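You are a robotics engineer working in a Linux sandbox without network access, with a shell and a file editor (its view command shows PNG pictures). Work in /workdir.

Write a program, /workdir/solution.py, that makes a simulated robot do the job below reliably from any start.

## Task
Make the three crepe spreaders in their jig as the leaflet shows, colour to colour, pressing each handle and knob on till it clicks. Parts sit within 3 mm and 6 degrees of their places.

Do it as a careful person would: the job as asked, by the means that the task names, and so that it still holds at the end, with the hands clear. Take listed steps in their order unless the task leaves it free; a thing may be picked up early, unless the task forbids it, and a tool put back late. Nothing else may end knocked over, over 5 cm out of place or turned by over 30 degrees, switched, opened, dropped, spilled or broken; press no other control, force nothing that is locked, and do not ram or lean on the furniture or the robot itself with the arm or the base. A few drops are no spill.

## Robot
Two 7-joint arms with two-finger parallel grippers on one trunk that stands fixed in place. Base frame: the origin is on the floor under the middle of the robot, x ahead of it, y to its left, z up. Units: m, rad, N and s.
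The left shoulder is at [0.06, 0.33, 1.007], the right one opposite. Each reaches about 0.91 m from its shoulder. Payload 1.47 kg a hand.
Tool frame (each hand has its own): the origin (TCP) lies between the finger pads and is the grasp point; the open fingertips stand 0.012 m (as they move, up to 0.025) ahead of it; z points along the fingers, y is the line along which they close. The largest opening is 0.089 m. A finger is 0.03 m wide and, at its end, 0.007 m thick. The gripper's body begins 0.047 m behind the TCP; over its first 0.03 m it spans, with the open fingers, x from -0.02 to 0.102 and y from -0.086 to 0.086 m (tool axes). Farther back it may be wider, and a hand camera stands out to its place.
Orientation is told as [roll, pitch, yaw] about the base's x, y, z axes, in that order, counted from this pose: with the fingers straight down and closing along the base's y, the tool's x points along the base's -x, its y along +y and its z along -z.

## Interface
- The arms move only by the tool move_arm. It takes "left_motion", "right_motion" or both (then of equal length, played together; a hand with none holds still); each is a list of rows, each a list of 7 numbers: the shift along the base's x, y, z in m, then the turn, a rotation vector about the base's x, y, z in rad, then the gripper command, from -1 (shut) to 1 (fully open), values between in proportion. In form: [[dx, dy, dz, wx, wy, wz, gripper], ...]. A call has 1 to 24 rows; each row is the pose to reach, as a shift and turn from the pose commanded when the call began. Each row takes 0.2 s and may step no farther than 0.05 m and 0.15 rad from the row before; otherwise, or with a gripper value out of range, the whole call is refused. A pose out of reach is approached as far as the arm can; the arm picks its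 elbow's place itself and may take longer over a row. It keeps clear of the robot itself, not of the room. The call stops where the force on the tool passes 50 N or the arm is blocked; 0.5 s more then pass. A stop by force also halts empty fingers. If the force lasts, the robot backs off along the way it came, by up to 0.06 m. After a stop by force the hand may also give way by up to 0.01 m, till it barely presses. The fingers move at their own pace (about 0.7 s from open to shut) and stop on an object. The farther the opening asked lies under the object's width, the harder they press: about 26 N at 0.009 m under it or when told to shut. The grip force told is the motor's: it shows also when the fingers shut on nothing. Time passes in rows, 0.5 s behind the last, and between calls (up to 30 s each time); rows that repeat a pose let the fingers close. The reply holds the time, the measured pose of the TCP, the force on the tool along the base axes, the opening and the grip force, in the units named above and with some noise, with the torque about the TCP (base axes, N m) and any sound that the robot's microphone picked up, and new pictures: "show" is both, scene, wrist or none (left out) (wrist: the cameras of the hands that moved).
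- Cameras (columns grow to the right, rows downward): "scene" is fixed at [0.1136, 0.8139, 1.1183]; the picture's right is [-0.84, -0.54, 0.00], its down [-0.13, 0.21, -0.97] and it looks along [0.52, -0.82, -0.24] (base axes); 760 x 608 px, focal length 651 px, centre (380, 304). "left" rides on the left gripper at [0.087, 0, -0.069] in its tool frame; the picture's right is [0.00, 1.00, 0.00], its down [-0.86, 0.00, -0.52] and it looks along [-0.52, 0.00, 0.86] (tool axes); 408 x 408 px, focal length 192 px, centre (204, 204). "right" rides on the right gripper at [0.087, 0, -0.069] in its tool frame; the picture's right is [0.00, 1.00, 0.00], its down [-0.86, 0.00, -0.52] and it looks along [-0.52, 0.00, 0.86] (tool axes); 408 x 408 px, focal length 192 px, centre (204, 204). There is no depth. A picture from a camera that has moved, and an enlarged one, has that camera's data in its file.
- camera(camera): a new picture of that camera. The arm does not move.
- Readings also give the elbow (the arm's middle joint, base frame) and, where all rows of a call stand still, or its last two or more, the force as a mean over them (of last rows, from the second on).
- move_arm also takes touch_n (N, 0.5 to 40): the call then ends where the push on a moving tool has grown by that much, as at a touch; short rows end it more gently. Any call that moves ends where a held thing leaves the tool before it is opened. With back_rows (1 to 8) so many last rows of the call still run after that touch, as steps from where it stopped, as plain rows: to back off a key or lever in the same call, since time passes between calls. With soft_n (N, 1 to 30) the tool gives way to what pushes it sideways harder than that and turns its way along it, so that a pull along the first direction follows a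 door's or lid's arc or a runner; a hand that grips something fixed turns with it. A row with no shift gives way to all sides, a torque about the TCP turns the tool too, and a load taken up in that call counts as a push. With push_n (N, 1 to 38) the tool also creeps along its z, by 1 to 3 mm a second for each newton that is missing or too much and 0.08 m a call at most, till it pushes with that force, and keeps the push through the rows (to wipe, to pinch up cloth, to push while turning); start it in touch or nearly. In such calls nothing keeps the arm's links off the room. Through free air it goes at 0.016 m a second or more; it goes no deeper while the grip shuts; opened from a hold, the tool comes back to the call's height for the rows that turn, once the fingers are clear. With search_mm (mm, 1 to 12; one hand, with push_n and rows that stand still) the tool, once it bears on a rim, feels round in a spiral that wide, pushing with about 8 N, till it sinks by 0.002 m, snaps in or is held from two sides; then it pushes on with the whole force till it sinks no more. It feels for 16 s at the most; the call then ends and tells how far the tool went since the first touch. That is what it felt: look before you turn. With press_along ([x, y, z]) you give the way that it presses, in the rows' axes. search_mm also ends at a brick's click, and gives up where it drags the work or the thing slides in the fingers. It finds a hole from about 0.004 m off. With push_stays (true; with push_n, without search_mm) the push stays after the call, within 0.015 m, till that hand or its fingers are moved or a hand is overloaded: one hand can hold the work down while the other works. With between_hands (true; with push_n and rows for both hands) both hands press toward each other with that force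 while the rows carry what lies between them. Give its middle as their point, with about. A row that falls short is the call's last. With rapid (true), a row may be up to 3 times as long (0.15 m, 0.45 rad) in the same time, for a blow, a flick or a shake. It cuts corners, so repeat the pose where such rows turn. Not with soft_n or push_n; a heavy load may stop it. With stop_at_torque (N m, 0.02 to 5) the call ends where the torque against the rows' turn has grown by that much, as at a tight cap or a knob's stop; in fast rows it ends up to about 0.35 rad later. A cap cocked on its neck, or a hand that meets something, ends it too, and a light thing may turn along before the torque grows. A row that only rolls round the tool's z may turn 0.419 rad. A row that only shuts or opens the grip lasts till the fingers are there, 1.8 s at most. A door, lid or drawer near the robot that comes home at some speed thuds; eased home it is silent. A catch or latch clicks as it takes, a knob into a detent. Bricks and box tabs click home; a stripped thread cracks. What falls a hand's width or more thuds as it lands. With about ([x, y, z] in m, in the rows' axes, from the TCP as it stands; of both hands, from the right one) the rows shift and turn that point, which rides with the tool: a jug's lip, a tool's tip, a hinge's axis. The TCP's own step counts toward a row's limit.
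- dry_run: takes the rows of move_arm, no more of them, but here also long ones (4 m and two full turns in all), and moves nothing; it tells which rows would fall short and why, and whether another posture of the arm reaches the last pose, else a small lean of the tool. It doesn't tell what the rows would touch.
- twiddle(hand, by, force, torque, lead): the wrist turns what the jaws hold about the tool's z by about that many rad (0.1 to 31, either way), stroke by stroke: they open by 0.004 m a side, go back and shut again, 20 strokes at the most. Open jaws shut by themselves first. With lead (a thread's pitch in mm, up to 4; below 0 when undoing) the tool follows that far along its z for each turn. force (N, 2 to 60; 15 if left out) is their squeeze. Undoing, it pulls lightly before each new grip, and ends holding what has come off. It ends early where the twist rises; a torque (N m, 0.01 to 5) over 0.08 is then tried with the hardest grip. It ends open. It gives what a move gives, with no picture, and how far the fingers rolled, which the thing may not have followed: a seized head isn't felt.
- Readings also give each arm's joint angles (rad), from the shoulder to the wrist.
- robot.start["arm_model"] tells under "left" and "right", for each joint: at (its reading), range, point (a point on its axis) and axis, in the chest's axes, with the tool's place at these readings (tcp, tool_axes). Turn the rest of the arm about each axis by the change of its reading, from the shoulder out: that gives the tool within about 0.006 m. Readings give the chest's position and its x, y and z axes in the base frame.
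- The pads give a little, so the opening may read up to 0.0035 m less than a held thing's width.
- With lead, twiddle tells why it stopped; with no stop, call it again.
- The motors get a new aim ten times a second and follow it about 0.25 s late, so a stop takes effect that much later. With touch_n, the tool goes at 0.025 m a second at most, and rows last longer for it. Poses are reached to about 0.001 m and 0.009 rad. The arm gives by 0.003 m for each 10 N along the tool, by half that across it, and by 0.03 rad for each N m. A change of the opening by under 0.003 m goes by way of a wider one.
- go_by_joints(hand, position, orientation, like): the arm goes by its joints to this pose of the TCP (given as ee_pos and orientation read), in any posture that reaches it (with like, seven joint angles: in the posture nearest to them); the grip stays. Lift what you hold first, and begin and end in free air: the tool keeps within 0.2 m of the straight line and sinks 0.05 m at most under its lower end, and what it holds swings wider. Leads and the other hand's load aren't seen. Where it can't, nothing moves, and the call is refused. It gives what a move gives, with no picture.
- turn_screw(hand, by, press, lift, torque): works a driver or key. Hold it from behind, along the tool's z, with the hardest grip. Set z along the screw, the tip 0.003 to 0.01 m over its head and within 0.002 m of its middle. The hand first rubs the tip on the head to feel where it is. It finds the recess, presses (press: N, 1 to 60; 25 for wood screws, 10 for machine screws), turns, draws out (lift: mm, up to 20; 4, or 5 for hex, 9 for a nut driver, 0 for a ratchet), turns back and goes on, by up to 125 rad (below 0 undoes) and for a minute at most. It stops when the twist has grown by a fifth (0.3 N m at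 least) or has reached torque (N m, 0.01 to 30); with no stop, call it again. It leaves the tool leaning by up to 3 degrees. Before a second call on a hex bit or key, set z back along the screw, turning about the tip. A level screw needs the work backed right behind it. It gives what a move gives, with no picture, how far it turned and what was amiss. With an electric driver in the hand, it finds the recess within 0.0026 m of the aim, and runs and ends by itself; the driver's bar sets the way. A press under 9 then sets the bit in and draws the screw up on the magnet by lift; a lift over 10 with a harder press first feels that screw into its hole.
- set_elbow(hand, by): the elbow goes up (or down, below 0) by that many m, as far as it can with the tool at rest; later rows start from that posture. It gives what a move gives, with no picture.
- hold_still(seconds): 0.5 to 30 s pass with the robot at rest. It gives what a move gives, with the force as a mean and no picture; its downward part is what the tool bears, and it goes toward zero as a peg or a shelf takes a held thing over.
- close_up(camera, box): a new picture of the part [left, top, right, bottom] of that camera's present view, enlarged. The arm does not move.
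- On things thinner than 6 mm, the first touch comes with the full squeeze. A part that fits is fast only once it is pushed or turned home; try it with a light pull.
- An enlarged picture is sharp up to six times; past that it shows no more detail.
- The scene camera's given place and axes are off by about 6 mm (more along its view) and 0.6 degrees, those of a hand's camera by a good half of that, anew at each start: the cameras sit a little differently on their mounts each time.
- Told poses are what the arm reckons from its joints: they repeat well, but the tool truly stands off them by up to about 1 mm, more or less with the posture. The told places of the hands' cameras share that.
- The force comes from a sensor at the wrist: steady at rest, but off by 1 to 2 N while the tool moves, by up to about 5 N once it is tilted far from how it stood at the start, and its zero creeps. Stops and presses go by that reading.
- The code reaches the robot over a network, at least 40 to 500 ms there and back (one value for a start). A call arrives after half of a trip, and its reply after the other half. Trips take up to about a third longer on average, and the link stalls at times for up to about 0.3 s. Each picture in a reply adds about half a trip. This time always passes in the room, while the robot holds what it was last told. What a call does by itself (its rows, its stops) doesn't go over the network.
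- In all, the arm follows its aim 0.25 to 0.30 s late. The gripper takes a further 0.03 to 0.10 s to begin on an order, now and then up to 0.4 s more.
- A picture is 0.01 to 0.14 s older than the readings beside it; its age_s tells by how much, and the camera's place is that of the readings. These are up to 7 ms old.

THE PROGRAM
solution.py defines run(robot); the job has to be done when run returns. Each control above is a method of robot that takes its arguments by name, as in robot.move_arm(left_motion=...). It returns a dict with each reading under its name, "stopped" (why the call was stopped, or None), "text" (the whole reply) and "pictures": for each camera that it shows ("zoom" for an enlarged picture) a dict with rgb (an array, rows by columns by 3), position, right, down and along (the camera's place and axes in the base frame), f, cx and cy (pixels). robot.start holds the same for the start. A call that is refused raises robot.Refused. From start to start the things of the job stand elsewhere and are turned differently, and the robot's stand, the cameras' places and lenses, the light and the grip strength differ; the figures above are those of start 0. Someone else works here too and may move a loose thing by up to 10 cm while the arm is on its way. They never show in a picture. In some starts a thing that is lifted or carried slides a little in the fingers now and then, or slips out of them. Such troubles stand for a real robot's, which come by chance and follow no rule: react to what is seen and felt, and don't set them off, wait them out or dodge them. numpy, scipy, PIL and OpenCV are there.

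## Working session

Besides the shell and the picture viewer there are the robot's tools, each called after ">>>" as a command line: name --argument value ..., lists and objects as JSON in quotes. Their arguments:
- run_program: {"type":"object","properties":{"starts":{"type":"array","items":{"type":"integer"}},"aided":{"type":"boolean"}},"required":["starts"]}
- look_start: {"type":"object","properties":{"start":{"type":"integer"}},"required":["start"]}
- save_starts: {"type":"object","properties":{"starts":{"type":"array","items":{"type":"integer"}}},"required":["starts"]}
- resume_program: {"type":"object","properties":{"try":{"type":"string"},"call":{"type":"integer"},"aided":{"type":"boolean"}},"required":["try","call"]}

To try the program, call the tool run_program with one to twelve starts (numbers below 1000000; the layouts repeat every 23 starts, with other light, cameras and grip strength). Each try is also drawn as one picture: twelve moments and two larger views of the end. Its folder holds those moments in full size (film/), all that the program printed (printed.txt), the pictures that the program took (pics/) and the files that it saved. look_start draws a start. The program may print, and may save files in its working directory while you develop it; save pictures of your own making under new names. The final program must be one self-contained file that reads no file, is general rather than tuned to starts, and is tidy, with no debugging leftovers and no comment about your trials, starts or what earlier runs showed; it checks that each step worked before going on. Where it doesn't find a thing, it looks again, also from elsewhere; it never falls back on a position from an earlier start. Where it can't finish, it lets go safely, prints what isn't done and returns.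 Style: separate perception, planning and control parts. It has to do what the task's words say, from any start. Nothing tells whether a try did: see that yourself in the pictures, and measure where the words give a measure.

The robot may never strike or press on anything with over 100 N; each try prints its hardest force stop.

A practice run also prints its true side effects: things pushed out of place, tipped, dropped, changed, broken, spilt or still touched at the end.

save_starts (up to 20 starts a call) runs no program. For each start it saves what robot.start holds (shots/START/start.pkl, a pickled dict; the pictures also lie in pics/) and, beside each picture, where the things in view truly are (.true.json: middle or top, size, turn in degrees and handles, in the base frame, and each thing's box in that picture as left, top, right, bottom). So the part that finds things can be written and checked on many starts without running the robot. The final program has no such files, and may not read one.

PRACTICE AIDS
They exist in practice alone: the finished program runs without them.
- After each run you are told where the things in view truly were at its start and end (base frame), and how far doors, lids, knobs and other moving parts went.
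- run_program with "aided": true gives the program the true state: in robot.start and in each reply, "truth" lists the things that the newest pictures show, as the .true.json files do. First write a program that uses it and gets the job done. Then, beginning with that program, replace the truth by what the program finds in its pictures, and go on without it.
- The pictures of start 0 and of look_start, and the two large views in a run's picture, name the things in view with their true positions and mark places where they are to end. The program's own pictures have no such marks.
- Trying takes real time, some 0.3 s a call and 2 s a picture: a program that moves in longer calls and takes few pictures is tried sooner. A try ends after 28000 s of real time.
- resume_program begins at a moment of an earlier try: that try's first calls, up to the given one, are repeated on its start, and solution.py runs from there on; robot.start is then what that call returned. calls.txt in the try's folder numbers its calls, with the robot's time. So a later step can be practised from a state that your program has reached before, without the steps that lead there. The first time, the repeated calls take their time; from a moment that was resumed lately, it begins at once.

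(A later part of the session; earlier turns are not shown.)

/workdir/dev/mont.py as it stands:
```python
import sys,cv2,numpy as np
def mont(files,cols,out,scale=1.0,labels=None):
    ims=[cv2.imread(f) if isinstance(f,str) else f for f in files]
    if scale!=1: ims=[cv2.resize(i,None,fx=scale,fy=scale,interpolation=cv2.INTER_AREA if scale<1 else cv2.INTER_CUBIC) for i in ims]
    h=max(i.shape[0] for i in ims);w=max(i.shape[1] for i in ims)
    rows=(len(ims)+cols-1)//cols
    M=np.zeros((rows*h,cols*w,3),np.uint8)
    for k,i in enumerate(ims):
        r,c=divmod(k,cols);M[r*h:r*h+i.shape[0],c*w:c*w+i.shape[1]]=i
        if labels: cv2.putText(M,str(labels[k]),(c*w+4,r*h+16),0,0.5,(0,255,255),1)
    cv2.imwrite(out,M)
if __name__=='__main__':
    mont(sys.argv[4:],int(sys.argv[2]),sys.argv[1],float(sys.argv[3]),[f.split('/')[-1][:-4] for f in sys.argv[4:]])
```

View /workdir/dev/m1.png

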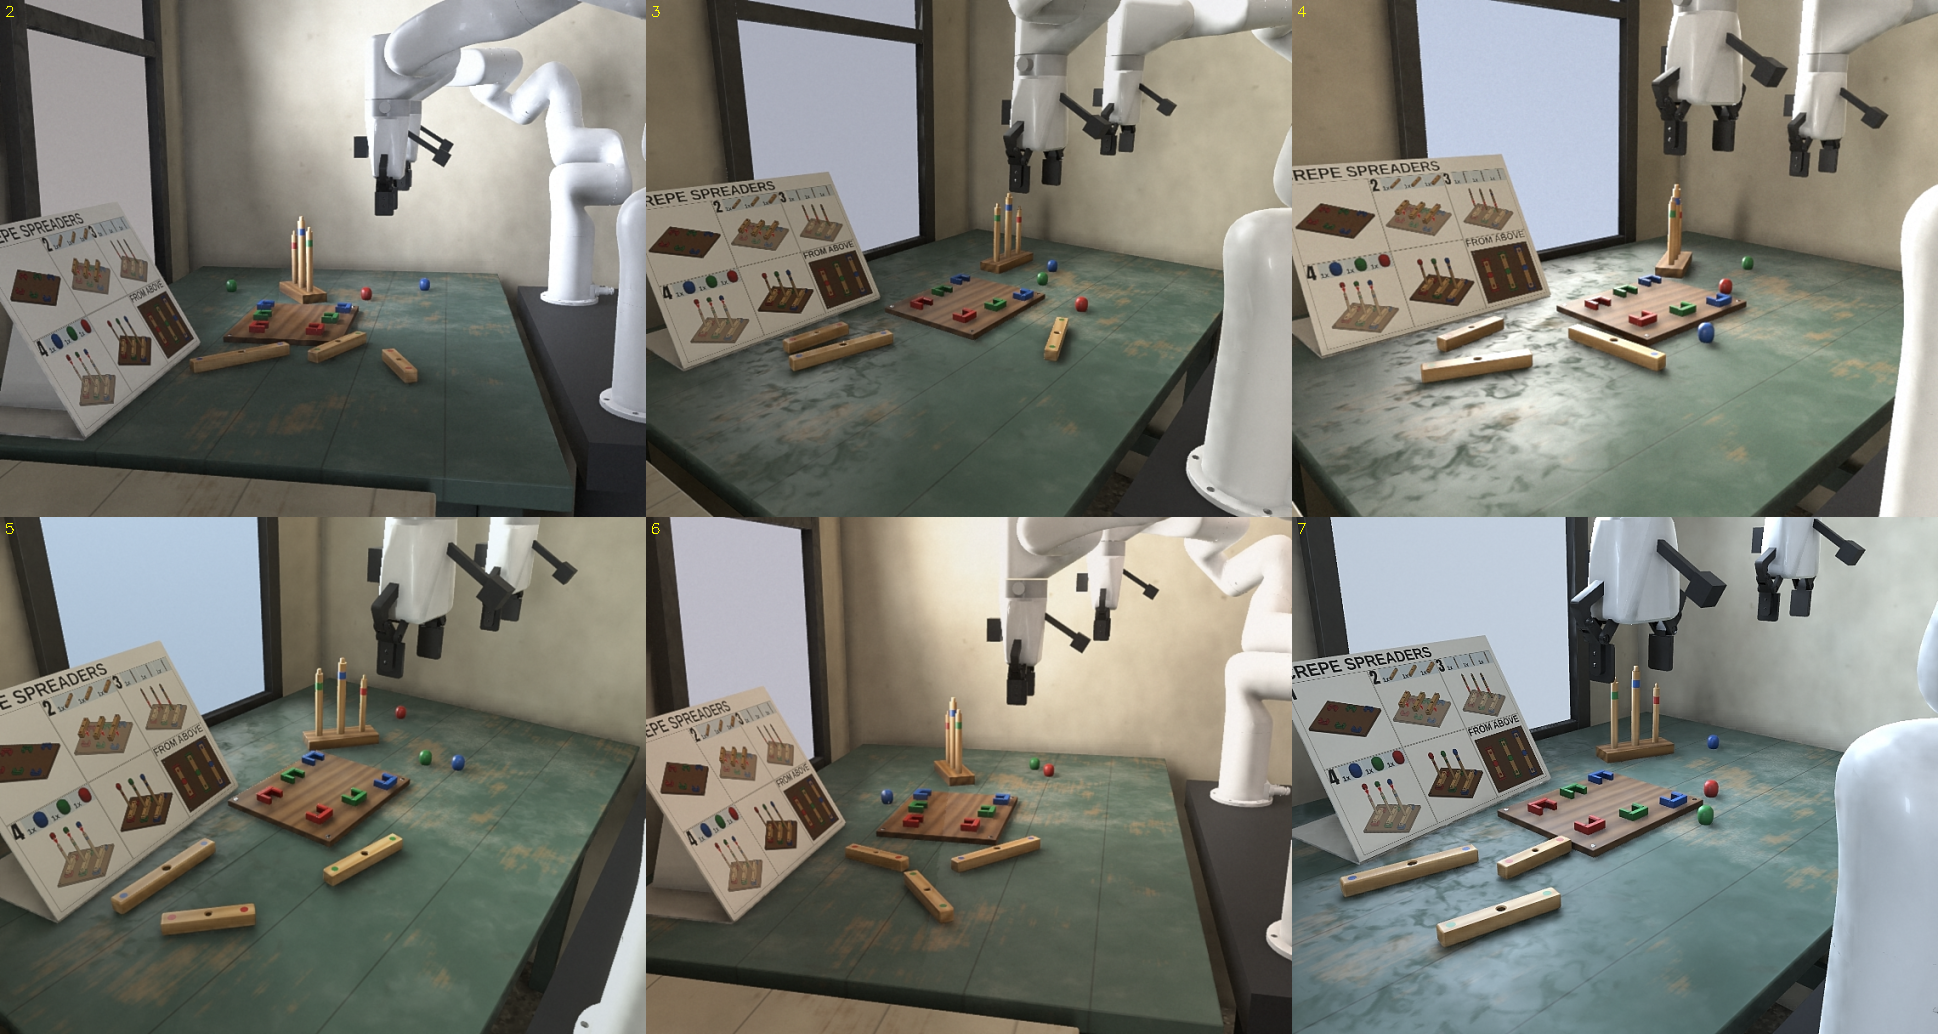

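View /workdir/dev/m3.png

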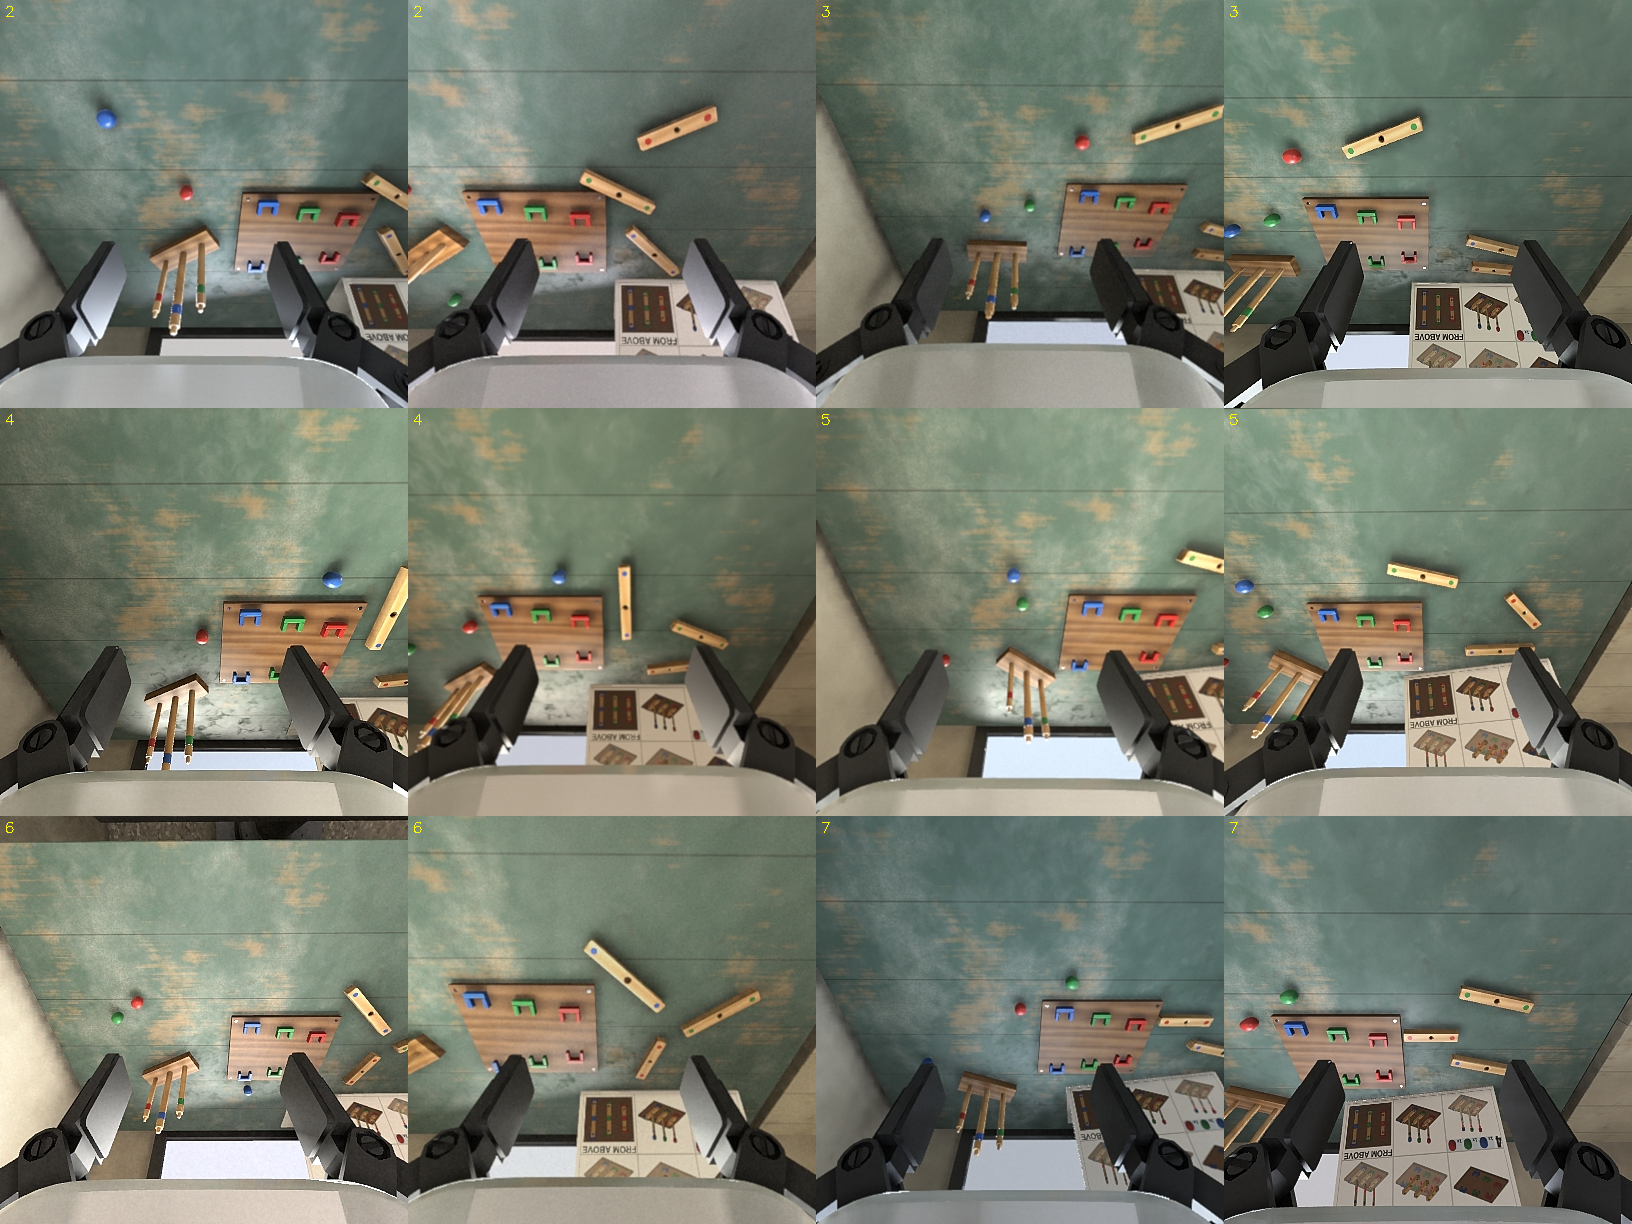

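```bash
cd /workdir; cat > dev/lib0.py <<'E'
import numpy as np, cv2, pickle
from scipy.spatial.transform import Rotation as Rot
R0=np.diag([-1.,1.,-1.])
def rot_of(rpy): return Rot.from_euler('xyz',rpy).as_matrix()@R0
def rpy_of(R): return Rot.from_matrix(R@R0).as_euler('xyz')
class Arm:
    def __init__(s,robot,side):
        s.r=robot;s.side=side;s.last=robot.start;s.g=1.0
        s.p=np.array(robot.start[side+'_ee_pos']);s.R=rot_of(robot.start[side+'_orientation'])
    def meas(s): return np.array(s.last[s.side+'_ee_pos']),rot_of(s.last[s.side+'_orientation'])
    def go(s,p=None,R=None,g=None,step=0.04,rstep=0.13,hold=0,**kw):
        p=s.p if p is None else np.array(p,float); R=s.R if R is None else R
        if g is not None: s.g=g
        d=p-s.p;w=Rot.from_matrix(R@s.R.T).as_rotvec()
        n=max(1,int(np.ceil(max(np.linalg.norm(d)/step,np.linalg.norm(w)/rstep))))
        k=0
        while k<n:
            m=min(24-hold,n-k)
            rows=[[*(d*i/n),*(w*i/n),s.g] for i in range(1,m+1)]
            if k+m==n: rows+=[rows[-1]]*hold
            s.last=s.r.move_arm(**{s.side+'_motion':[[float(x) for x in r] for r in rows]},**kw)
            s.p=s.p+d*m/n;s.R=Rot.from_rotvec(w*m/n).as_matrix()@s.R
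            k+=m
            if s.last['stopped']:
                print('STOP',s.last['stopped']); s.p,s.R=s.meas(); break
        return s.last
E
cat dev/lib0.py > solution.py; cat >> solution.py <<'E'
def run(robot):
    L=Arm(robot,'left');Rr=Arm(robot,'right')
    pics={}
    def cu(name,cam,box):
        r=robot.close_up(camera=cam,box=box);pics[name]=r['pictures']['zoom'];print(name,r['text'][-300:],{k:(v if k!='rgb' else v.shape) for k,v in pics[name].items()})
    def cam(name,c):
        r=robot.camera(camera=c);pics[name]=r['pictures'][c];print(name,r['text'])
    cu('leaf','scene',[0,190,300,460])
    cu('handles','scene',[440,215,560,335])
    cu('jig','scene',[290,300,510,410])
    r=L.go([0.66,0.2,0.96],rot_of([0,-0.5,0]));print(r['text'])
    cam('a','left')
    cu('leaf2','left',[100,100,308,308])
    L.go([0.65,-0.08,0.93],rot_of([0,0.3,0]))
    cam('b','left')
    cu('jig2','left',[100,60,308,268])
    L.go([0.45,0.106,0.85],rot_of([0,0,0]))
    cam('c','left')
    cu('bar','left',[120,100,290,270])
    L.go([0.45,0.3,1.0])
    Rr.go([0.448,-0.226,1.03]);Rr.go([0.448,-0.226,0.8])
    cam('d','right')
    cu('knob','right',[160,180,248,268])
    Rr.go([0.448,-0.226,1.0]);Rr.go([0.624,-0.378,0.98])
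    cam('e','right')
    cu('hand','right',[104,100,304,300])
    pickle.dump(pics,open('pics.pkl','wb'))
E
```

```text
(no output)
```

>>> run_program --starts '[0]' --aided true

```text
start 0: the program ran to its end; ended at 20 s after 21 calls; force stops 0; side effects: none; picture: runs/004_start0/film.png
truly, at the start (base frame, m): short spreader bar middle [0.768, 0.23, 0.75], turned -173.0 degrees; medium spreader bar middle [0.446, 0.106, 0.75], turned -25.0 degrees; long spreader bar middle [0.665, 0.173, 0.75], turned -39.0 degrees; short spreader handle middle [0.616, -0.428, 0.821], turned -98.0 degrees; red handle knob middle [0.52, -0.382, 0.755], turned 130.0 degrees; medium spreader handle middle [0.631, -0.329, 0.831], turned -98.0 degrees; green handle knob middle [0.658, -0.505, 0.755], turned -175.0 degrees; long spreader handle middle [0.624, -0.378, 0.841], turned -98.0 degrees; blue handle knob middle [0.448, -0.226, 0.755], turned 148.0 degrees
truly, at the end (base frame, m): short spreader bar middle [0.768, 0.23, 0.75], turned -173.0 degrees; medium spreader bar middle [0.446, 0.106, 0.75], turned -25.0 degrees; long spreader bar middle [0.665, 0.173, 0.75], turned -39.0 degrees; short spreader handle middle [0.616, -0.428, 0.821], turned -98.0 degrees; red handle knob middle [0.52, -0.382, 0.755], turned 130.0 degrees; medium spreader handle middle [0.631, -0.329, 0.831], turned -98.0 degrees; green handle knob middle [0.658, -0.505, 0.755], turned -175.0 degrees; long spreader handle middle [0.624, -0.378, 0.841], turned -98.0 degrees; blue handle knob middle [0.448, -0.226, 0.755], turned 148.0 degrees; handle stand middle [0.624, -0.378, 0.751], turned -98.0 degrees
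 0.5216, -0.8177, -0.2435]), 'f': 2249.6, 'cx': 310.9, 'cy': 127.8, 'age_s': 0.077, 'rgb': (608, 760, 3)}
time: 3.2
left_ee_pos: [0.6601, 0.2003, 0.9608]
left_orientation: [0.0, -0.497, 0.002]
left_ft_force: [0.9, 1.1, -1.2]
left_wrist_torque: [-0.17, 0.01, -0.09]
left_width: 0.0888
left_grasp_force: 0.0
left_joint angles: [0.44, 0.208, -0.218, 2.0, -0.154, 0.459, -2.782]
left_elbow: [0.1651, 0.2928, 1.283]
right_ee_pos: [0.2288, -0.5707, 1.0309]
right_orientation: [0.0, -0.002, -0.002]
right_ft_force: [0.5, 0.3, -0.3]
right_wrist_torque: [-0.05, 0.08, 0.0]
right_width: 0.0888
right_grasp_force: 0.0
right_joint angles: [-1.007, -0.642, 0.037, 2.423, 0.023, 1.36, 2.159]
right_elbow: [-0.0101, -0.2161, 1.273]
left joints allow a turn about the tool's z of: [0.349, -6.283]
chest position: [-0.0001, 0.0002, 1.0071]
chest axes: [[1.0, 0.0, 0.0], [0.0, 1.0, 0.0], [0.0, 0.0, 1.0]]
a taken
leaf2 1.96 times; it has an f, cx and cy of its own {'position': array([0.5506, 0.2006, 0.9795]), 'right': array([-3.e-04,  1.e+00,  6.e-04]), 'down': array([ 5.057e-01, -3.000e-04,  8.628e-01]), 'along': array([ 8.628e-01,  5.000e-04, -5.057e-01]), 'f': 377.2, 'cx': 204.0, 'cy': 204.0, 'age_s': 0.034, 'rgb': (408, 408, 3)}
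b taken
jig2 1.96 times; it has an f, cx and cy of its own {'position': array([ 0.5712, -0.004 ,  1.0142]), 'right': array([0.0012, 1.    , 0.0023]), 'down': array([ 0.8966, -0.002 ,  0.4428]), 'along': array([ 0.4428,  0.0016, -0.8966]), 'f': 377.2, 'cx': 204.0, 'cy': 282.5, 'age_s': 0.033, 'rgb': (408, 408, 3)}
c taken
bar 2.40 times; it has an f, cx and cy of its own {'position': array([0.3519, 0.1827, 0.9064]), 'right': array([ 0.0036,  1.    , -0.0016]), 'down': array([ 0.7229, -0.0015,  0.691 ]), 'along': array([ 0.691 , -0.0037, -0.7229]), 'f': 461.6, 'cx': 201.6, 'cy': 249.6, 'age_s': 0.019, 'rgb': (408, 408, 3)}
d taken
knob 4.64 times; it has an f, cx and cy of its own {'position': array([ 0.3595, -0.2256,  0.8696]), 'right': array([0.0018, 1.    , 0.0012]), 'down': array([ 0.8558, -0.0021,  0.5173]), 'along': array([ 5.173e-01,  2.000e-04, -8.558e-01]), 'f': 891.7, 'cx': 204.0, 'cy': 111.3, 'age_s': 0.035, 'rgb': (408, 408, 3)}
e taken
hand 2.04 times; it has an f, cx and cy of its own {'position': array([ 0.5356, -0.3775,  1.0489]), 'right': array([7.0e-04, 1.0e+00, 1.3e-03]), 'down': array([ 0.8555, -0.0012,  0.5178]), 'along': array([ 5.178e-01,  7.000e-04, -8.555e-01]), 'f': 392.3, 'cx': 204.0, 'cy': 212.2, 'age_s': 0.02, 'rgb': (408, 408, 3)}
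```

```bash
cd /workdir; cat runs/004_start0/printed.txt | cut -c1-300; cat runs/004_start0/calls.txt | cut -c1-200; ls runs/004_start0 runs/004_start0/pics; python3 dev/mont.py dev/m1.png 3 0.85 runs/004_start0/pics/00[123]_*.png;
```

```text
leaf 2.25 times; it has an f, cx and cy of its own {'position': array([0.1136, 0.8139, 1.1183]), 'right': array([-0.8431, -0.5378,  0.    ]), 'down': array([-0.131 ,  0.2053, -0.9699]), 'along': array([ 0.5216, -0.8177, -0.2435]), 'f': 1466.4, 'cx': 855.7, 'cy': 256.7, 'age_s': 0.071, 'rgb': (608, 7
handles 5.07 times; it has an f, cx and cy of its own {'position': array([0.1136, 0.8139, 1.1183]), 'right': array([-0.8431, -0.5378,  0.    ]), 'down': array([-0.131 ,  0.2053, -0.9699]), 'along': array([ 0.5216, -0.8177, -0.2435]), 'f': 3299.5, 'cx': -228.0, 'cy': 450.9, 'age_s': 0.04, 'rgb': (608
jig 3.45 times; it has an f, cx and cy of its own {'position': array([0.1136, 0.8139, 1.1183]), 'right': array([-0.8431, -0.5378,  0.    ]), 'down': array([-0.131 ,  0.2053, -0.9699]), 'along': array([ 0.5216, -0.8177, -0.2435]), 'f': 2249.6, 'cx': 310.9, 'cy': 127.8, 'age_s': 0.077, 'rgb': (608, 76
time: 3.2
left_ee_pos: [0.6601, 0.2003, 0.9608]
left_orientation: [0.0, -0.497, 0.002]
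left_ft_force: [0.9, 1.1, -1.2]
left_wrist_torque: [-0.17, 0.01, -0.09]
left_width: 0.0888
left_grasp_force: 0.0
left_joint angles: [0.44, 0.208, -0.218, 2.0, -0.154, 0.459, -2.782]
left_elbow: [0.1651, 0.2928, 1.283]
right_ee_pos: [0.2288, -0.5707, 1.0309]
right_orientation: [0.0, -0.002, -0.002]
right_ft_force: [0.5, 0.3, -0.3]
right_wrist_torque: [-0.05, 0.08, 0.0]
right_width: 0.0888
right_grasp_force: 0.0
right_joint angles: [-1.007, -0.642, 0.037, 2.423, 0.023, 1.36, 2.159]
right_elbow: [-0.0101, -0.2161, 1.273]
left joints allow a turn about the tool's z of: [0.349, -6.283]
chest position: [-0.0001, 0.0002, 1.0071]
chest axes: [[1.0, 0.0, 0.0], [0.0, 1.0, 0.0], [0.0, 0.0, 1.0]]
a taken
leaf2 1.96 times; it has an f, cx and cy of its own {'position': array([0.5506, 0.2006, 0.9795]), 'right': array([-3.e-04,  1.e+00,  6.e-04]), 'down': array([ 5.057e-01, -3.000e-04,  8.628e-01]), 'along': array([ 8.628e-01,  5.000e-04, -5.057e-01]), 'f': 377.2, 'cx': 204.0, 'cy': 204.0, 'age_s': 0.0
b taken
jig2 1.96 times; it has an f, cx and cy of its own {'position': array([ 0.5712, -0.004 ,  1.0142]), 'right': array([0.0012, 1.    , 0.0023]), 'down': array([ 0.8966, -0.002 ,  0.4428]), 'along': array([ 0.4428,  0.0016, -0.8966]), 'f': 377.2, 'cx': 204.0, 'cy': 282.5, 'age_s': 0.033, 'rgb': (408, 40
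c taken
bar 2.40 times; it has an f, cx and cy of its own {'position': array([0.3519, 0.1827, 0.9064]), 'right': array([ 0.0036,  1.    , -0.0016]), 'down': array([ 0.7229, -0.0015,  0.691 ]), 'along': array([ 0.691 , -0.0037, -0.7229]), 'f': 461.6, 'cx': 201.6, 'cy': 249.6, 'age_s': 0.019, 'rgb': (408, 408
d taken
knob 4.64 times; it has an f, cx and cy of its own {'position': array([ 0.3595, -0.2256,  0.8696]), 'right': array([0.0018, 1.    , 0.0012]), 'down': array([ 0.8558, -0.0021,  0.5173]), 'along': array([ 5.173e-01,  2.000e-04, -8.558e-01]), 'f': 891.7, 'cx': 204.0, 'cy': 111.3, 'age_s': 0.035, 'rgb':
e taken
hand 2.04 times; it has an f, cx and cy of its own {'position': array([ 0.5356, -0.3775,  1.0489]), 'right': array([7.0e-04, 1.0e+00, 1.3e-03]), 'down': array([ 0.8555, -0.0012,  0.5178]), 'along': array([ 5.178e-01,  7.000e-04, -8.555e-01]), 'f': 392.3, 'cx': 204.0, 'cy': 212.2, 'age_s': 0.02, 'rgb
1 0.1 s close_up
2 0.3 s close_up
3 0.4 s close_up
4 3.2 s move_arm
5 3.4 s camera
6 3.5 s close_up
7 5.7 s move_arm
8 5.8 s camera
9 6.0 s close_up
10 8.6 s move_arm
11 8.7 s camera
12 8.8 s close_up
13 10.9 s move_arm
14 13.8 s move_arm
15 15.6 s move_arm
16 15.7 s camera
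17 15.9 s close_up
18 17.6 s move_arm
19 19.4 s move_arm
20 19.5 s camera
21 19.7 s close_up
runs/004_start0:
calls.txt
film
film.png
pics
pics.pkl
printed.txt
solution.py

runs/004_start0/pics:
000_left.json
000_left.png
000_right.json
000_right.png
000_scene.json
000_scene.png
001_zoom.json
001_zoom.png
002_zoom.json
002_zoom.png
003_zoom.json
003_zoom.png
005_left.json
005_left.png
006_zoom.json
006_zoom.png
009_left.json
009_left.png
010_zoom.json
010_zoom.png
012_left.json
012_left.png
013_zoom.json
013_zoom.png
018_right.json
018_right.png
019_zoom.json
019_zoom.png
023_right.json
023_right.png
024_zoom.json
024_zoom.png
```

```bash
cd /workdir; P=runs/004_start0/pics; python3 dev/mont.py dev/m1.png 2 1 $P/001_zoom.png $P/002_zoom.png $P/003_zoom.png; python3 dev/mont.py dev/m2.png 4 1.2 $P/005* $P/006* $P/009* $P/010* $P/012* $P/013* $P/018* $P/019* $P/023* $P/024* 2>/dev/null || python3 dev/mont.py dev/m2.png 4 1.2 $(ls $P/*.png | tail -10)
```

```text
(no output)
```

View /workdir/dev/m1.png

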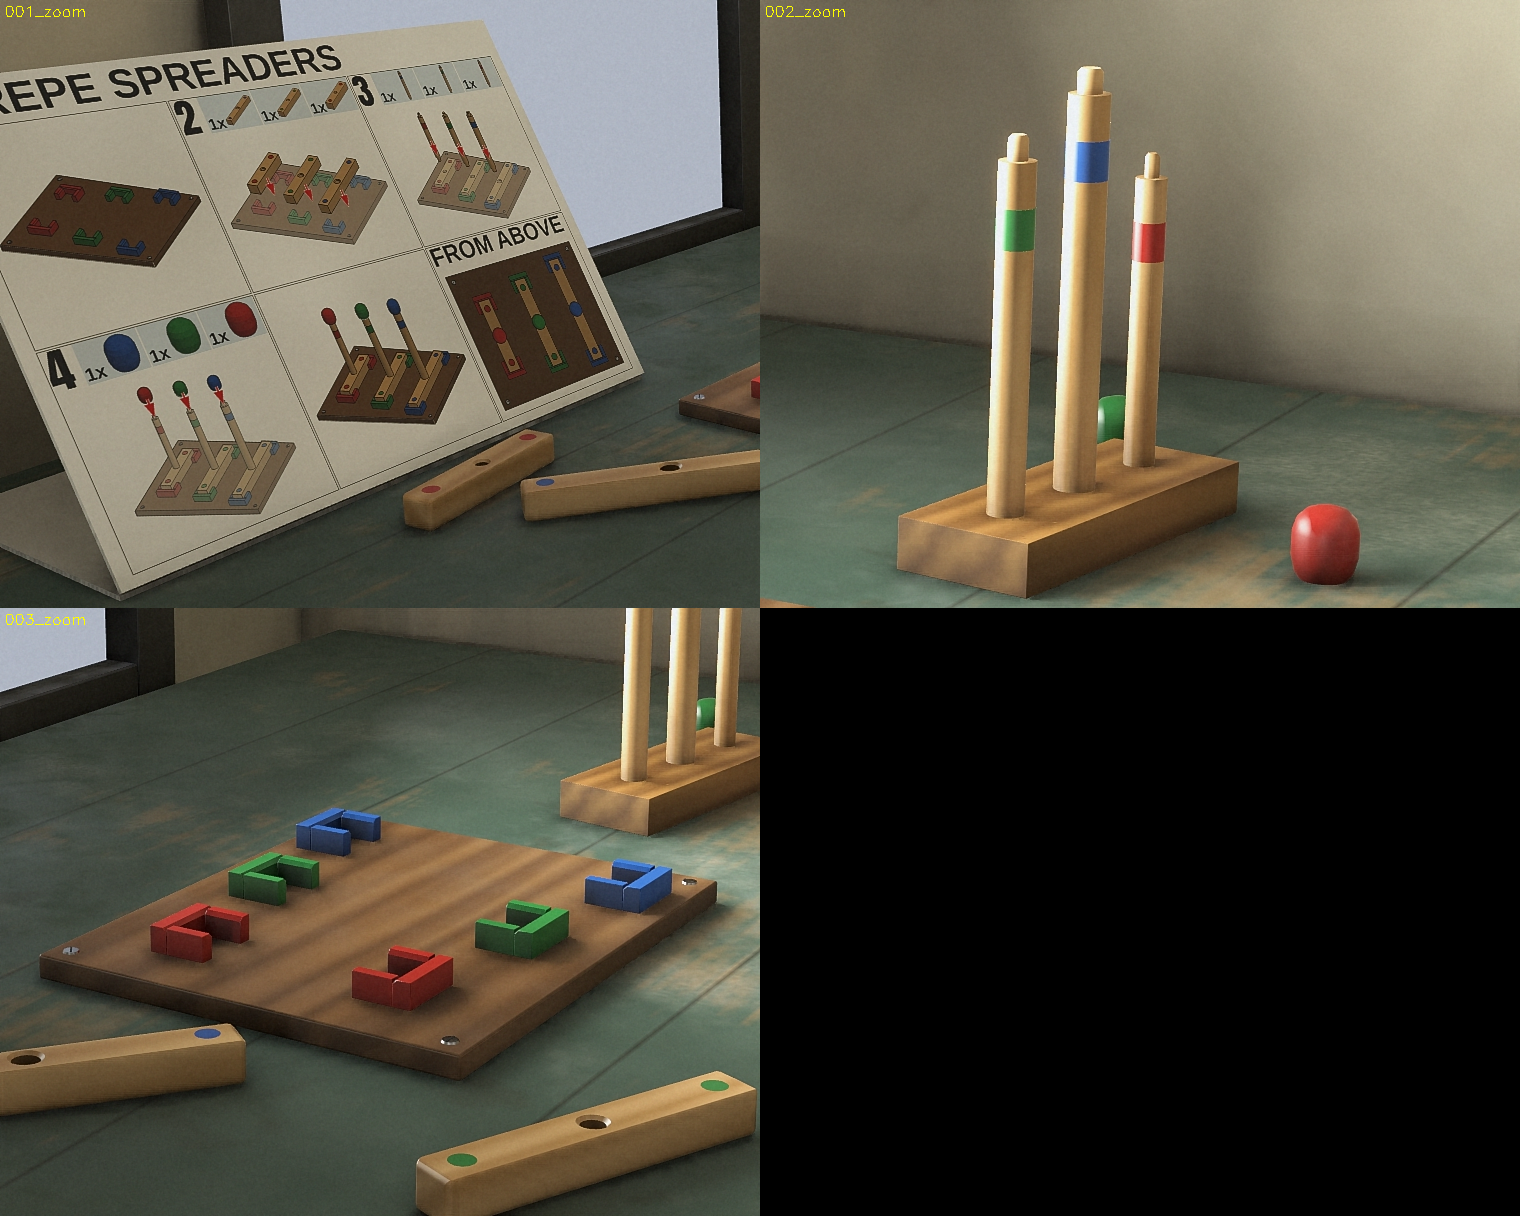

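View /workdir/dev/m2.png

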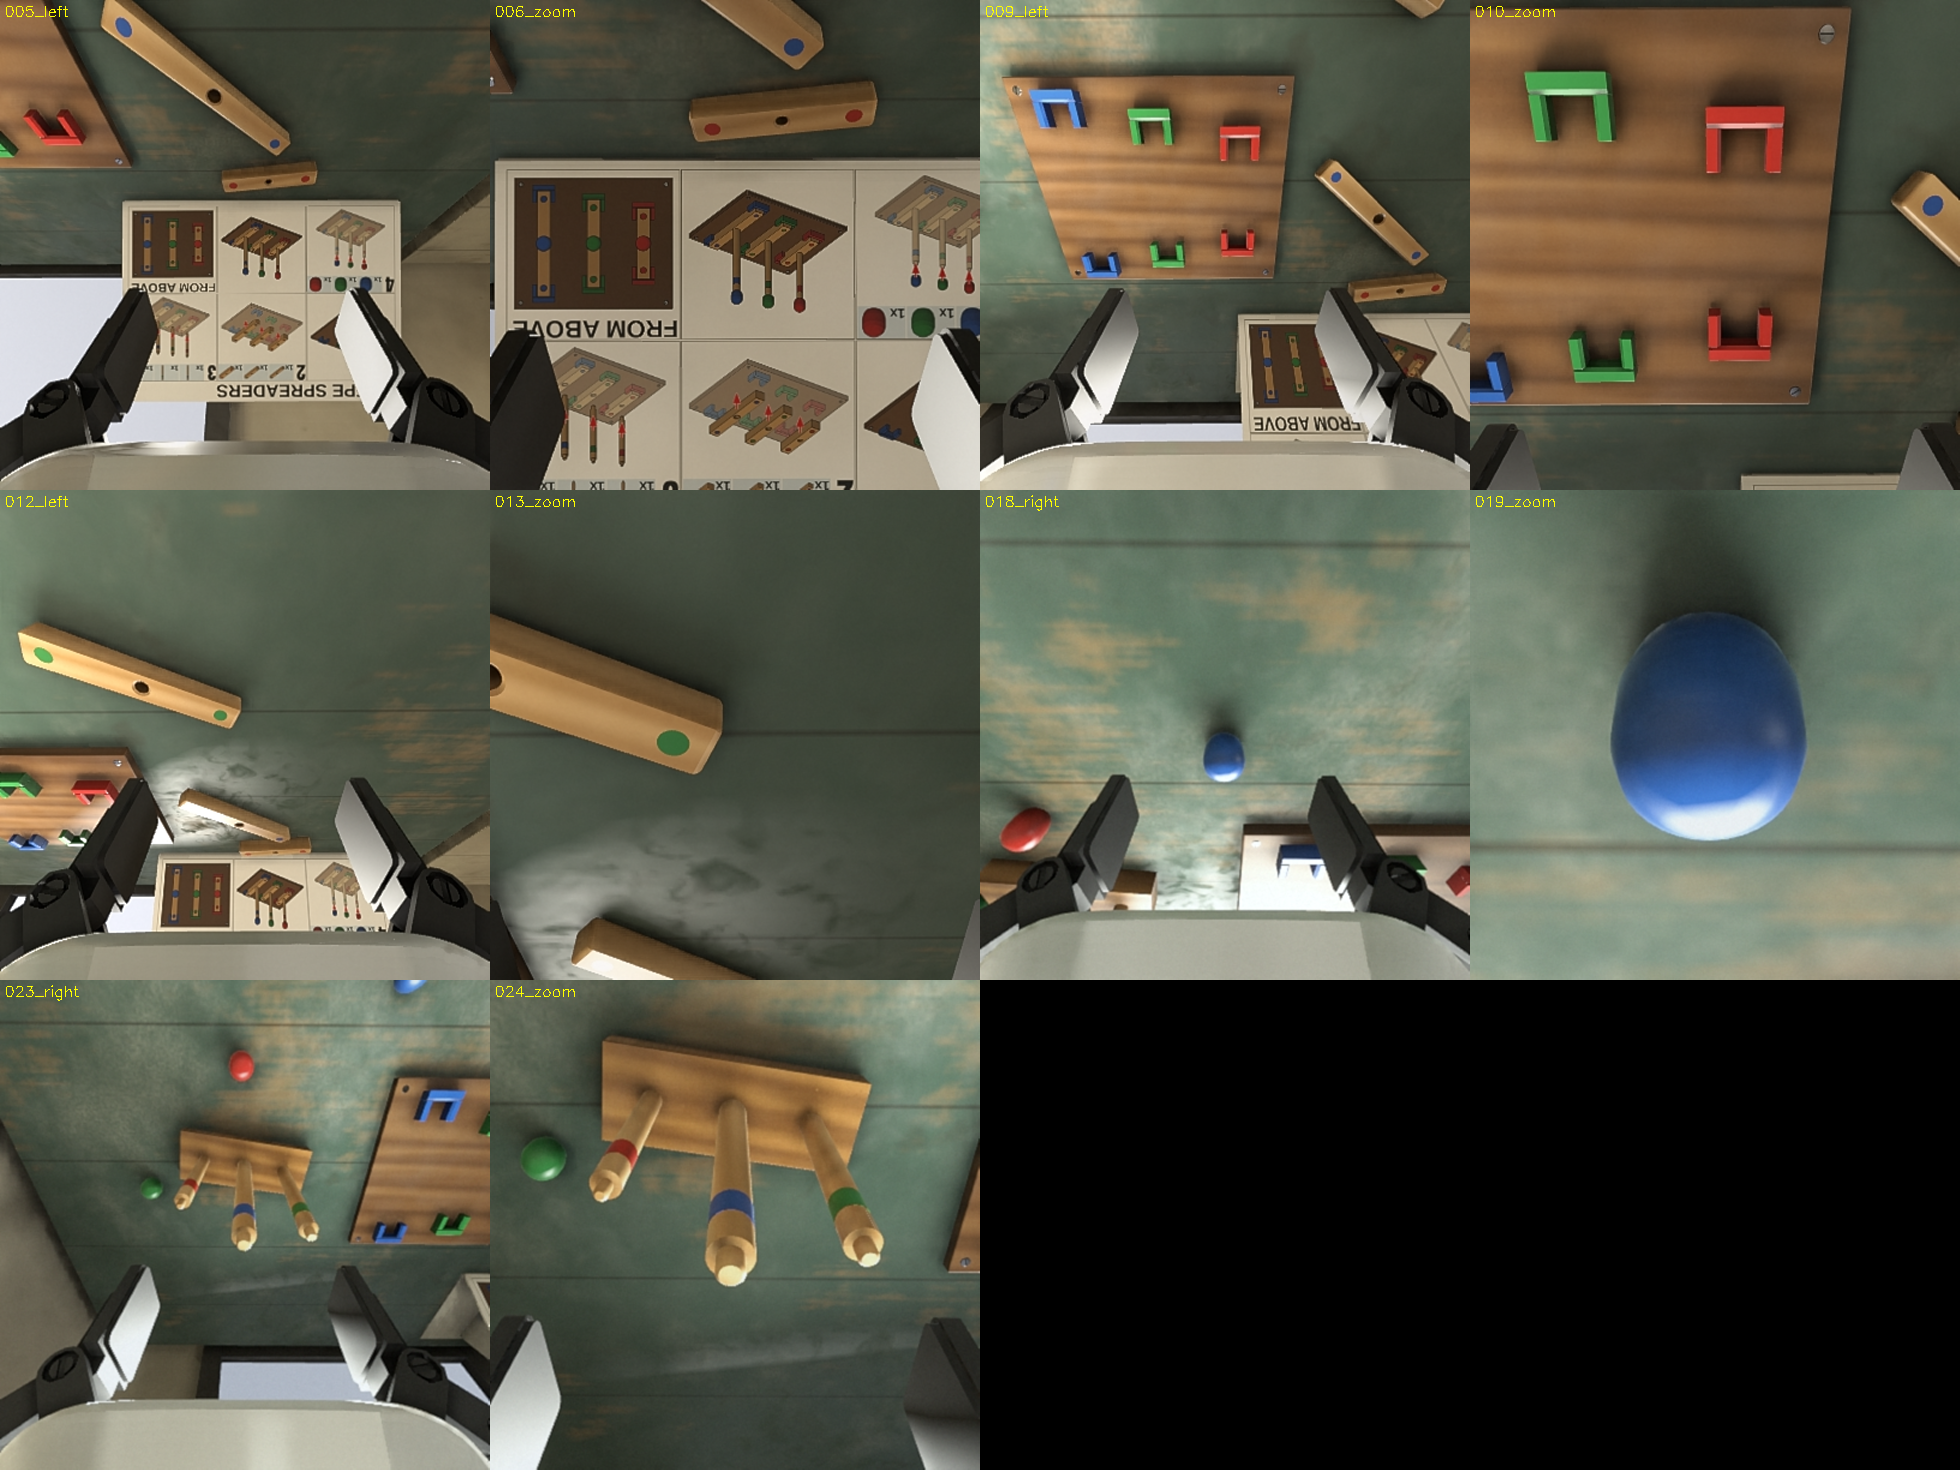

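```bash
cd /workdir; cat > dev/kin0.py <<'E'
def tool_rot(az,tilt,roll=0.0):
    """camera on far side; az = heading of lean; tilt from straight down"""
    R=np.array([[1.,0,0],[0,-1,0],[0,0,-1]])
    return Rot.from_euler('z',az).as_matrix()@Rot.from_euler('x',roll).as_matrix()@Rot.from_euler('y',-tilt).as_matrix()@R
class Kin:
    def __init__(s,start,side):
        m=start['arm_model'][side]
        C=np.array(start['chest axes']).T;c=np.array(start['chest position'])
        s.at=np.array(m['at']);s.range=np.array(m['range'])
        s.pt=np.array(m['point'])@C.T+c;s.ax=np.array(m['axis'])@C.T
        s.ax/=np.linalg.norm(s.ax,axis=1)[:,None]
        s.tcp=C@np.array(m['tcp'])+c;s.R=C@np.array(m['tool_axes']).T
    def fk(s,q):
        R=np.eye(3);t=np.zeros(3);P=[];A=[]
        for i in range(7):
            P.append(R@s.pt[i]+t);A.append(R@s.ax[i])
            Ri=cv2.Rodrigues(s.ax[i]*(q[i]-s.at[i]))[0]
            t=R@(s.pt[i]-Ri@s.pt[i])+t;R=R@Ri
        return R@s.tcp+t,R@s.R,np.array(P),np.array(A)
    def ik(s,p,R,q,it=100):
        q=np.array(q,float)
        for _ in range(it):
            x,Rx,P,A=s.fk(q)
            e=np.r_[p-x,0.3*cv2.Rodrigues(R@Rx.T)[0].ravel()]
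            if np.linalg.norm(e)<3e-4: return q
            J=np.vstack([np.cross(A,x-P).T,0.3*A.T])
            dq=J.T@np.linalg.solve(J@J.T+1e-4*np.eye(6),e)
            q=np.clip(q+dq*min(1,0.3/np.abs(dq).max()),s.range[:,0],s.range[:,1])
        return None
E
cat dev/lib0.py dev/kin0.py > dev/t.py; cat >> dev/t.py <<'E'
st=pickle.load(open('shots/0/start.pkl','rb'))
np.set_printoptions(precision=3,suppress=True)
for side,sg in(('left',1),('right',-1)):
    k=Kin(st,side)
    print(side,k.fk([0,0,0,1.5,0,1.5,0]))
    for p,az,t in [((0.42,0.2*sg,1.05),0,0.55),((0.64,-0.17*sg,0.79),0,0.5),((0.64,-0.16*sg,0.85),0,1.3),((0.6,0.38*sg,0.83),0,1.3),((0.9,0.277*sg,0.77),0,0.85),((0.39,0.39*sg,0.77),0,0.85)]:
        q=k.ik(np.array(p),tool_rot(az,t),[0,0,0,1.5,0,1.0,0]);print(p,t,q, None if q is None else k.fk(q)[2][[3,4]].ravel())
E
python3 dev/t.py
```

```text
left (array([0.559, 0.331, 1.168]), array([[ 0.99 ,  0.   ,  0.141],
       [ 0.   , -1.   ,  0.   ],
       [ 0.141, -0.   , -0.99 ]]), array([[0.06 , 0.33 , 1.007],
       [0.06 , 0.33 , 1.007],
       [0.06 , 0.33 , 1.3  ],
       [0.112, 0.33 , 1.3  ],
       [0.448, 0.33 , 1.402],
       [0.448, 0.33 , 1.402],
       [0.537, 0.33 , 1.316]]), array([[ 0.   ,  0.   , -1.   ],
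       [-0.   ,  1.   ,  0.   ],
       [-0.   ,  0.   , -1.   ],
       [-0.001,  1.   , -0.   ],
       [-0.997, -0.001, -0.071],
       [-0.   ,  1.   ,  0.   ],
       [-0.141, -0.   ,  0.99 ]]))
(0.42, 0.2, 1.05) 0.55 [ 0.14  -0.74   0.263  2.614 -0.03   0.734  0.4  ] [-0.101  0.339  1.258  0.231  0.23   1.224]
(0.64, -0.17, 0.79) 0.5 [ 0.645  1.071  0.252  1.057 -0.81   0.794  1.243] [ 0.277  0.151  1.103  0.5   -0.098  0.995]
(0.64, -0.16, 0.85) 1.3 [ 0.544  0.965  0.501  1.463 -2.132  1.138  2.241] [ 0.275  0.17   1.136  0.415 -0.1    0.961]
(0.6, 0.38, 0.83) 1.3 [ 0.245  0.879 -0.434  2.435 -0.127 -1.453  0.323] [0.314 0.29  1.157 0.343 0.404 0.827]
(0.9, 0.277, 0.77) 0.85 [ 0.108  1.285 -0.094  0.993 -0.087  0.019  0.208] [0.354 0.303 1.039 0.665 0.293 0.877]
(0.39, 0.39, 0.77) 0.85 [ 0.264  0.818 -0.609  3.006 -0.411 -1.524  0.246] [0.302 0.296 1.176 0.156 0.408 0.877]
right (array([ 0.559, -0.33 ,  1.168]), array([[ 0.99 ,  0.001,  0.141],
       [ 0.001, -1.   , -0.   ],
       [ 0.141,  0.   , -0.99 ]]), array([[ 0.06 , -0.33 ,  1.007],
       [ 0.06 , -0.33 ,  1.007],
       [ 0.06 , -0.33 ,  1.3  ],
       [ 0.112, -0.33 ,  1.3  ],
       [ 0.449, -0.33 ,  1.402],
       [ 0.449, -0.33 ,  1.402],
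       [ 0.538, -0.33 ,  1.316]]), array([[ 0.   ,  0.   ,  1.   ],
       [-0.   ,  1.   ,  0.   ],
       [-0.   , -0.   ,  1.   ],
       [-0.   ,  1.   , -0.   ],
       [ 0.997,  0.   ,  0.071],
       [-0.   ,  1.   , -0.   ],
       [ 0.141, -0.   , -0.99 ]]))
(0.42, -0.2, 1.05) 0.55 [ 0.14  -0.741  0.262  2.615 -0.03   0.735  0.399] [-0.101 -0.339  1.257  0.231 -0.229  1.224]
(0.64, 0.17, 0.79) 0.5 [ 0.643  1.069  0.251  1.061 -0.81   0.793  1.244] [ 0.277 -0.151  1.104  0.5    0.098  0.995]
(0.64, 0.16, 0.85) 1.3 [ 0.543  0.963  0.501  1.465 -2.132  1.138  2.242] [ 0.275 -0.17   1.137  0.415  0.1    0.962]
(0.6, -0.38, 0.83) 1.3 [ 0.245  0.88  -0.437  2.435 -0.128 -1.453  0.326] [ 0.314 -0.289  1.157  0.343 -0.404  0.827]
(0.9, -0.277, 0.77) 0.85 [ 0.107  1.284 -0.093  0.995 -0.085  0.017  0.206] [ 0.355 -0.303  1.04   0.666 -0.293  0.877]
(0.39, -0.39, 0.77) 0.85 [ 0.262  0.819 -0.611  3.005 -0.414 -1.525  0.247] [ 0.303 -0.296  1.176  0.156 -0.409  0.877]
```

```bash
cd /workdir; cat > dev/lib1.py <<'E'
np.set_printoptions(precision=4,suppress=True,linewidth=200)
PICS={}
def proj(c,P):
    d=np.asarray(P,float)-c['position']
    z=d@c['along'];return np.stack([c['cx']+c['f']*(d@c['right'])/z,c['cy']+c['f']*(d@c['down'])/z],-1)
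class Dev:
    def __init__(s,robot):
        s.r=robot;s.L=Arm(robot,'left');s.R=Arm(robot,'right');s.k={a:Kin(robot.start,a) for a in('left','right')} if 'arm_model' in robot.start else None
        s.full={c:robot.start['pictures'][c] for c in robot.start.get('pictures',{})}
    def cam(s,name,c):
        r=s.r.camera(camera=c);PICS[name]=r['pictures'][c];s.full[c]=PICS[name];return r
    def zoom(s,name,c,P,half):
        u,v=proj(s.full[c],P);H,W=s.full[c]['rgb'].shape[:2];hw=half*W/H
        u=np.clip(u,hw,W-hw);v=np.clip(v,half,H-half)
        r=s.r.close_up(camera=c,box=[int(u-hw),int(v-half),int(u-hw)+int(2*hw),int(v-half)+int(2*half)]);PICS[name]=r['pictures']['zoom'];return r
    def joints(s,a,p,R):
        q=s.k[a.side].ik(np.array(p),R,[0,0,0,1.5,0,1.0,0])
        a.last=s.r.go_by_joints(hand=a.side,position=[float(x) for x in p],orientation=[float(x) for x in rpy_of(R)],like=[float(x) for x in q])
        a.p,a.R=a.meas();print('joints',q,a.last[a.side+'_joint angles'],a.last['time'])
    def say(s,a,tag):
        r=a.last;sd=a.side;p,R=a.meas()
        extra=[l for l in r['text'].split('\n') if not l.startswith(('left_','right_','chest','time','left joints','right joints'))]
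        print(f"[{tag}] t={r['time']} p={p} dp={(p-a.p)*1000} dR={Rot.from_matrix(R@a.R.T).as_rotvec()} F={r[sd+'_ft_force']} T={r[sd+'_wrist_torque']} w={r[sd+'_width']} g={r[sd+'_grasp_force']} q={r[sd+'_joint angles']} stop={r['stopped']} {extra}")
    def save(s):
        pickle.dump(PICS,open('pics.pkl','wb'))
E
cat dev/lib0.py dev/kin0.py dev/lib1.py > solution.py; cat >> solution.py <<'E'
def run(robot):
    d=Dev(robot);L=d.L;R=d.R
    try:
        L.go([0.4,0.25,1.1]);R.go([0.35,-0.45,1.1])
        d.joints(L,[0.42,0.25,1.05],tool_rot(0,0.6));d.joints(R,[0.42,-0.25,1.05],tool_rot(0,0.6))
        d.cam('sl','left');d.cam('sr','right');d.cam('sc','scene')
        print(robot.dry_run(right_motion=[[0.7,0,0,0,0,0,1]]))
        print(robot.dry_run(right_motion=[[0.1,0,0,0,0,0,1],[0.1,0,-0.1,0,0,0,1]]))
        print(robot.dry_run(right_motion=[[0.0,0.5,0,0,0,0,1]]))
        # gripper geometry from scene
        L.go([0.6,0.3,0.95],tool_rot(0.57,0));d.say(L,'g');d.cam('x','scene')
        d.zoom('g_side_open','scene',L.p+[0,0,0.07],130);d.cam('f_open','left')
        L.go(g=-0.5,hold=2);d.say(L,'g');d.zoom('g_side_22','scene',L.p+[0,0,0.07],130);d.cam('f_22','left')
        L.go(R=tool_rot(0.57-np.pi/2,0));d.say(L,'g');d.zoom('g_front_22','scene',L.p+[0,0,0.07],130)
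        L.go(g=-1,hold=2);d.say(L,'g');d.zoom('g_front_0','scene',L.p+[0,0,0.07],130);d.cam('f_0','left')
        L.go(g=0,hold=2);d.say(L,'g');d.zoom('g_front_44','scene',L.p+[0,0,0.07],130);d.cam('f_44','left')
        L.go(g=1,hold=2);d.say(L,'g');d.zoom('g_front_88','scene',L.p+[0,0,0.07],130)
        # bars
        for nm,c in(('gb',(0.446,0.106)),('bb',(0.665,0.173))):
            L.go([c[0]-0.04,c[1],0.83],tool_rot(0,0.54));d.say(L,nm);d.cam(nm,'left');d.zoom(nm+'z','left',[*c,0.76],50)
        L.go([0.768-0.1,0.23,0.83],tool_rot(0,0.6));d.cam('rb','left');d.zoom('rbz','left',[0.768,0.23,0.76],50)
        L.go([0.42,0.35,1.0],tool_rot(0,0.6))
        # jig
        for i,(p,az,t) in enumerate([((0.56,-0.08,0.88),0,0.6),((0.56,-0.16,0.88),0.6,0.6),((0.52,-0.02,0.86),0.3,0.9),((0.56,-0.08,0.88),-0.5,0.3)]):
            R.go(p,tool_rot(az,t));d.say(R,'jig');d.cam(f'jig{i}','right')
            d.zoom(f'jig{i}a','right',[0.58,-0.08,0.76],35);d.zoom(f'jig{i}b','right',[0.72,-0.08,0.76],35)
        R.go([0.45,-0.3,0.95],tool_rot(0,0.9))
        R.go([0.56,-0.37,0.86],tool_rot(-0.1,1.3));d.say(R,'h');d.cam('h0','right');d.zoom('h0a','right',[0.624,-0.378,0.9],80);d.zoom('h0b','right',[0.624,-0.378,0.76],50)
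        d.zoom('hs','scene',[0.624,-0.378,0.85],50);d.zoom('ks','scene',[0.448,-0.226,0.76],50)
    finally: d.save()
E
cat > dev/show.py <<'E'
import sys,pickle,cv2
sys.path.insert(0,'/workdir/dev')
from mont import mont
P=pickle.load(open(sys.argv[1]+'/pics.pkl','rb'))
names=sys.argv[4:] or list(P)
mont([P[n]['rgb'][:,:,::-1].copy() for n in names],int(sys.argv[2]),'/workdir/dev/m1.png',float(sys.argv[3]),names)
E
```

```text
(no output)
```

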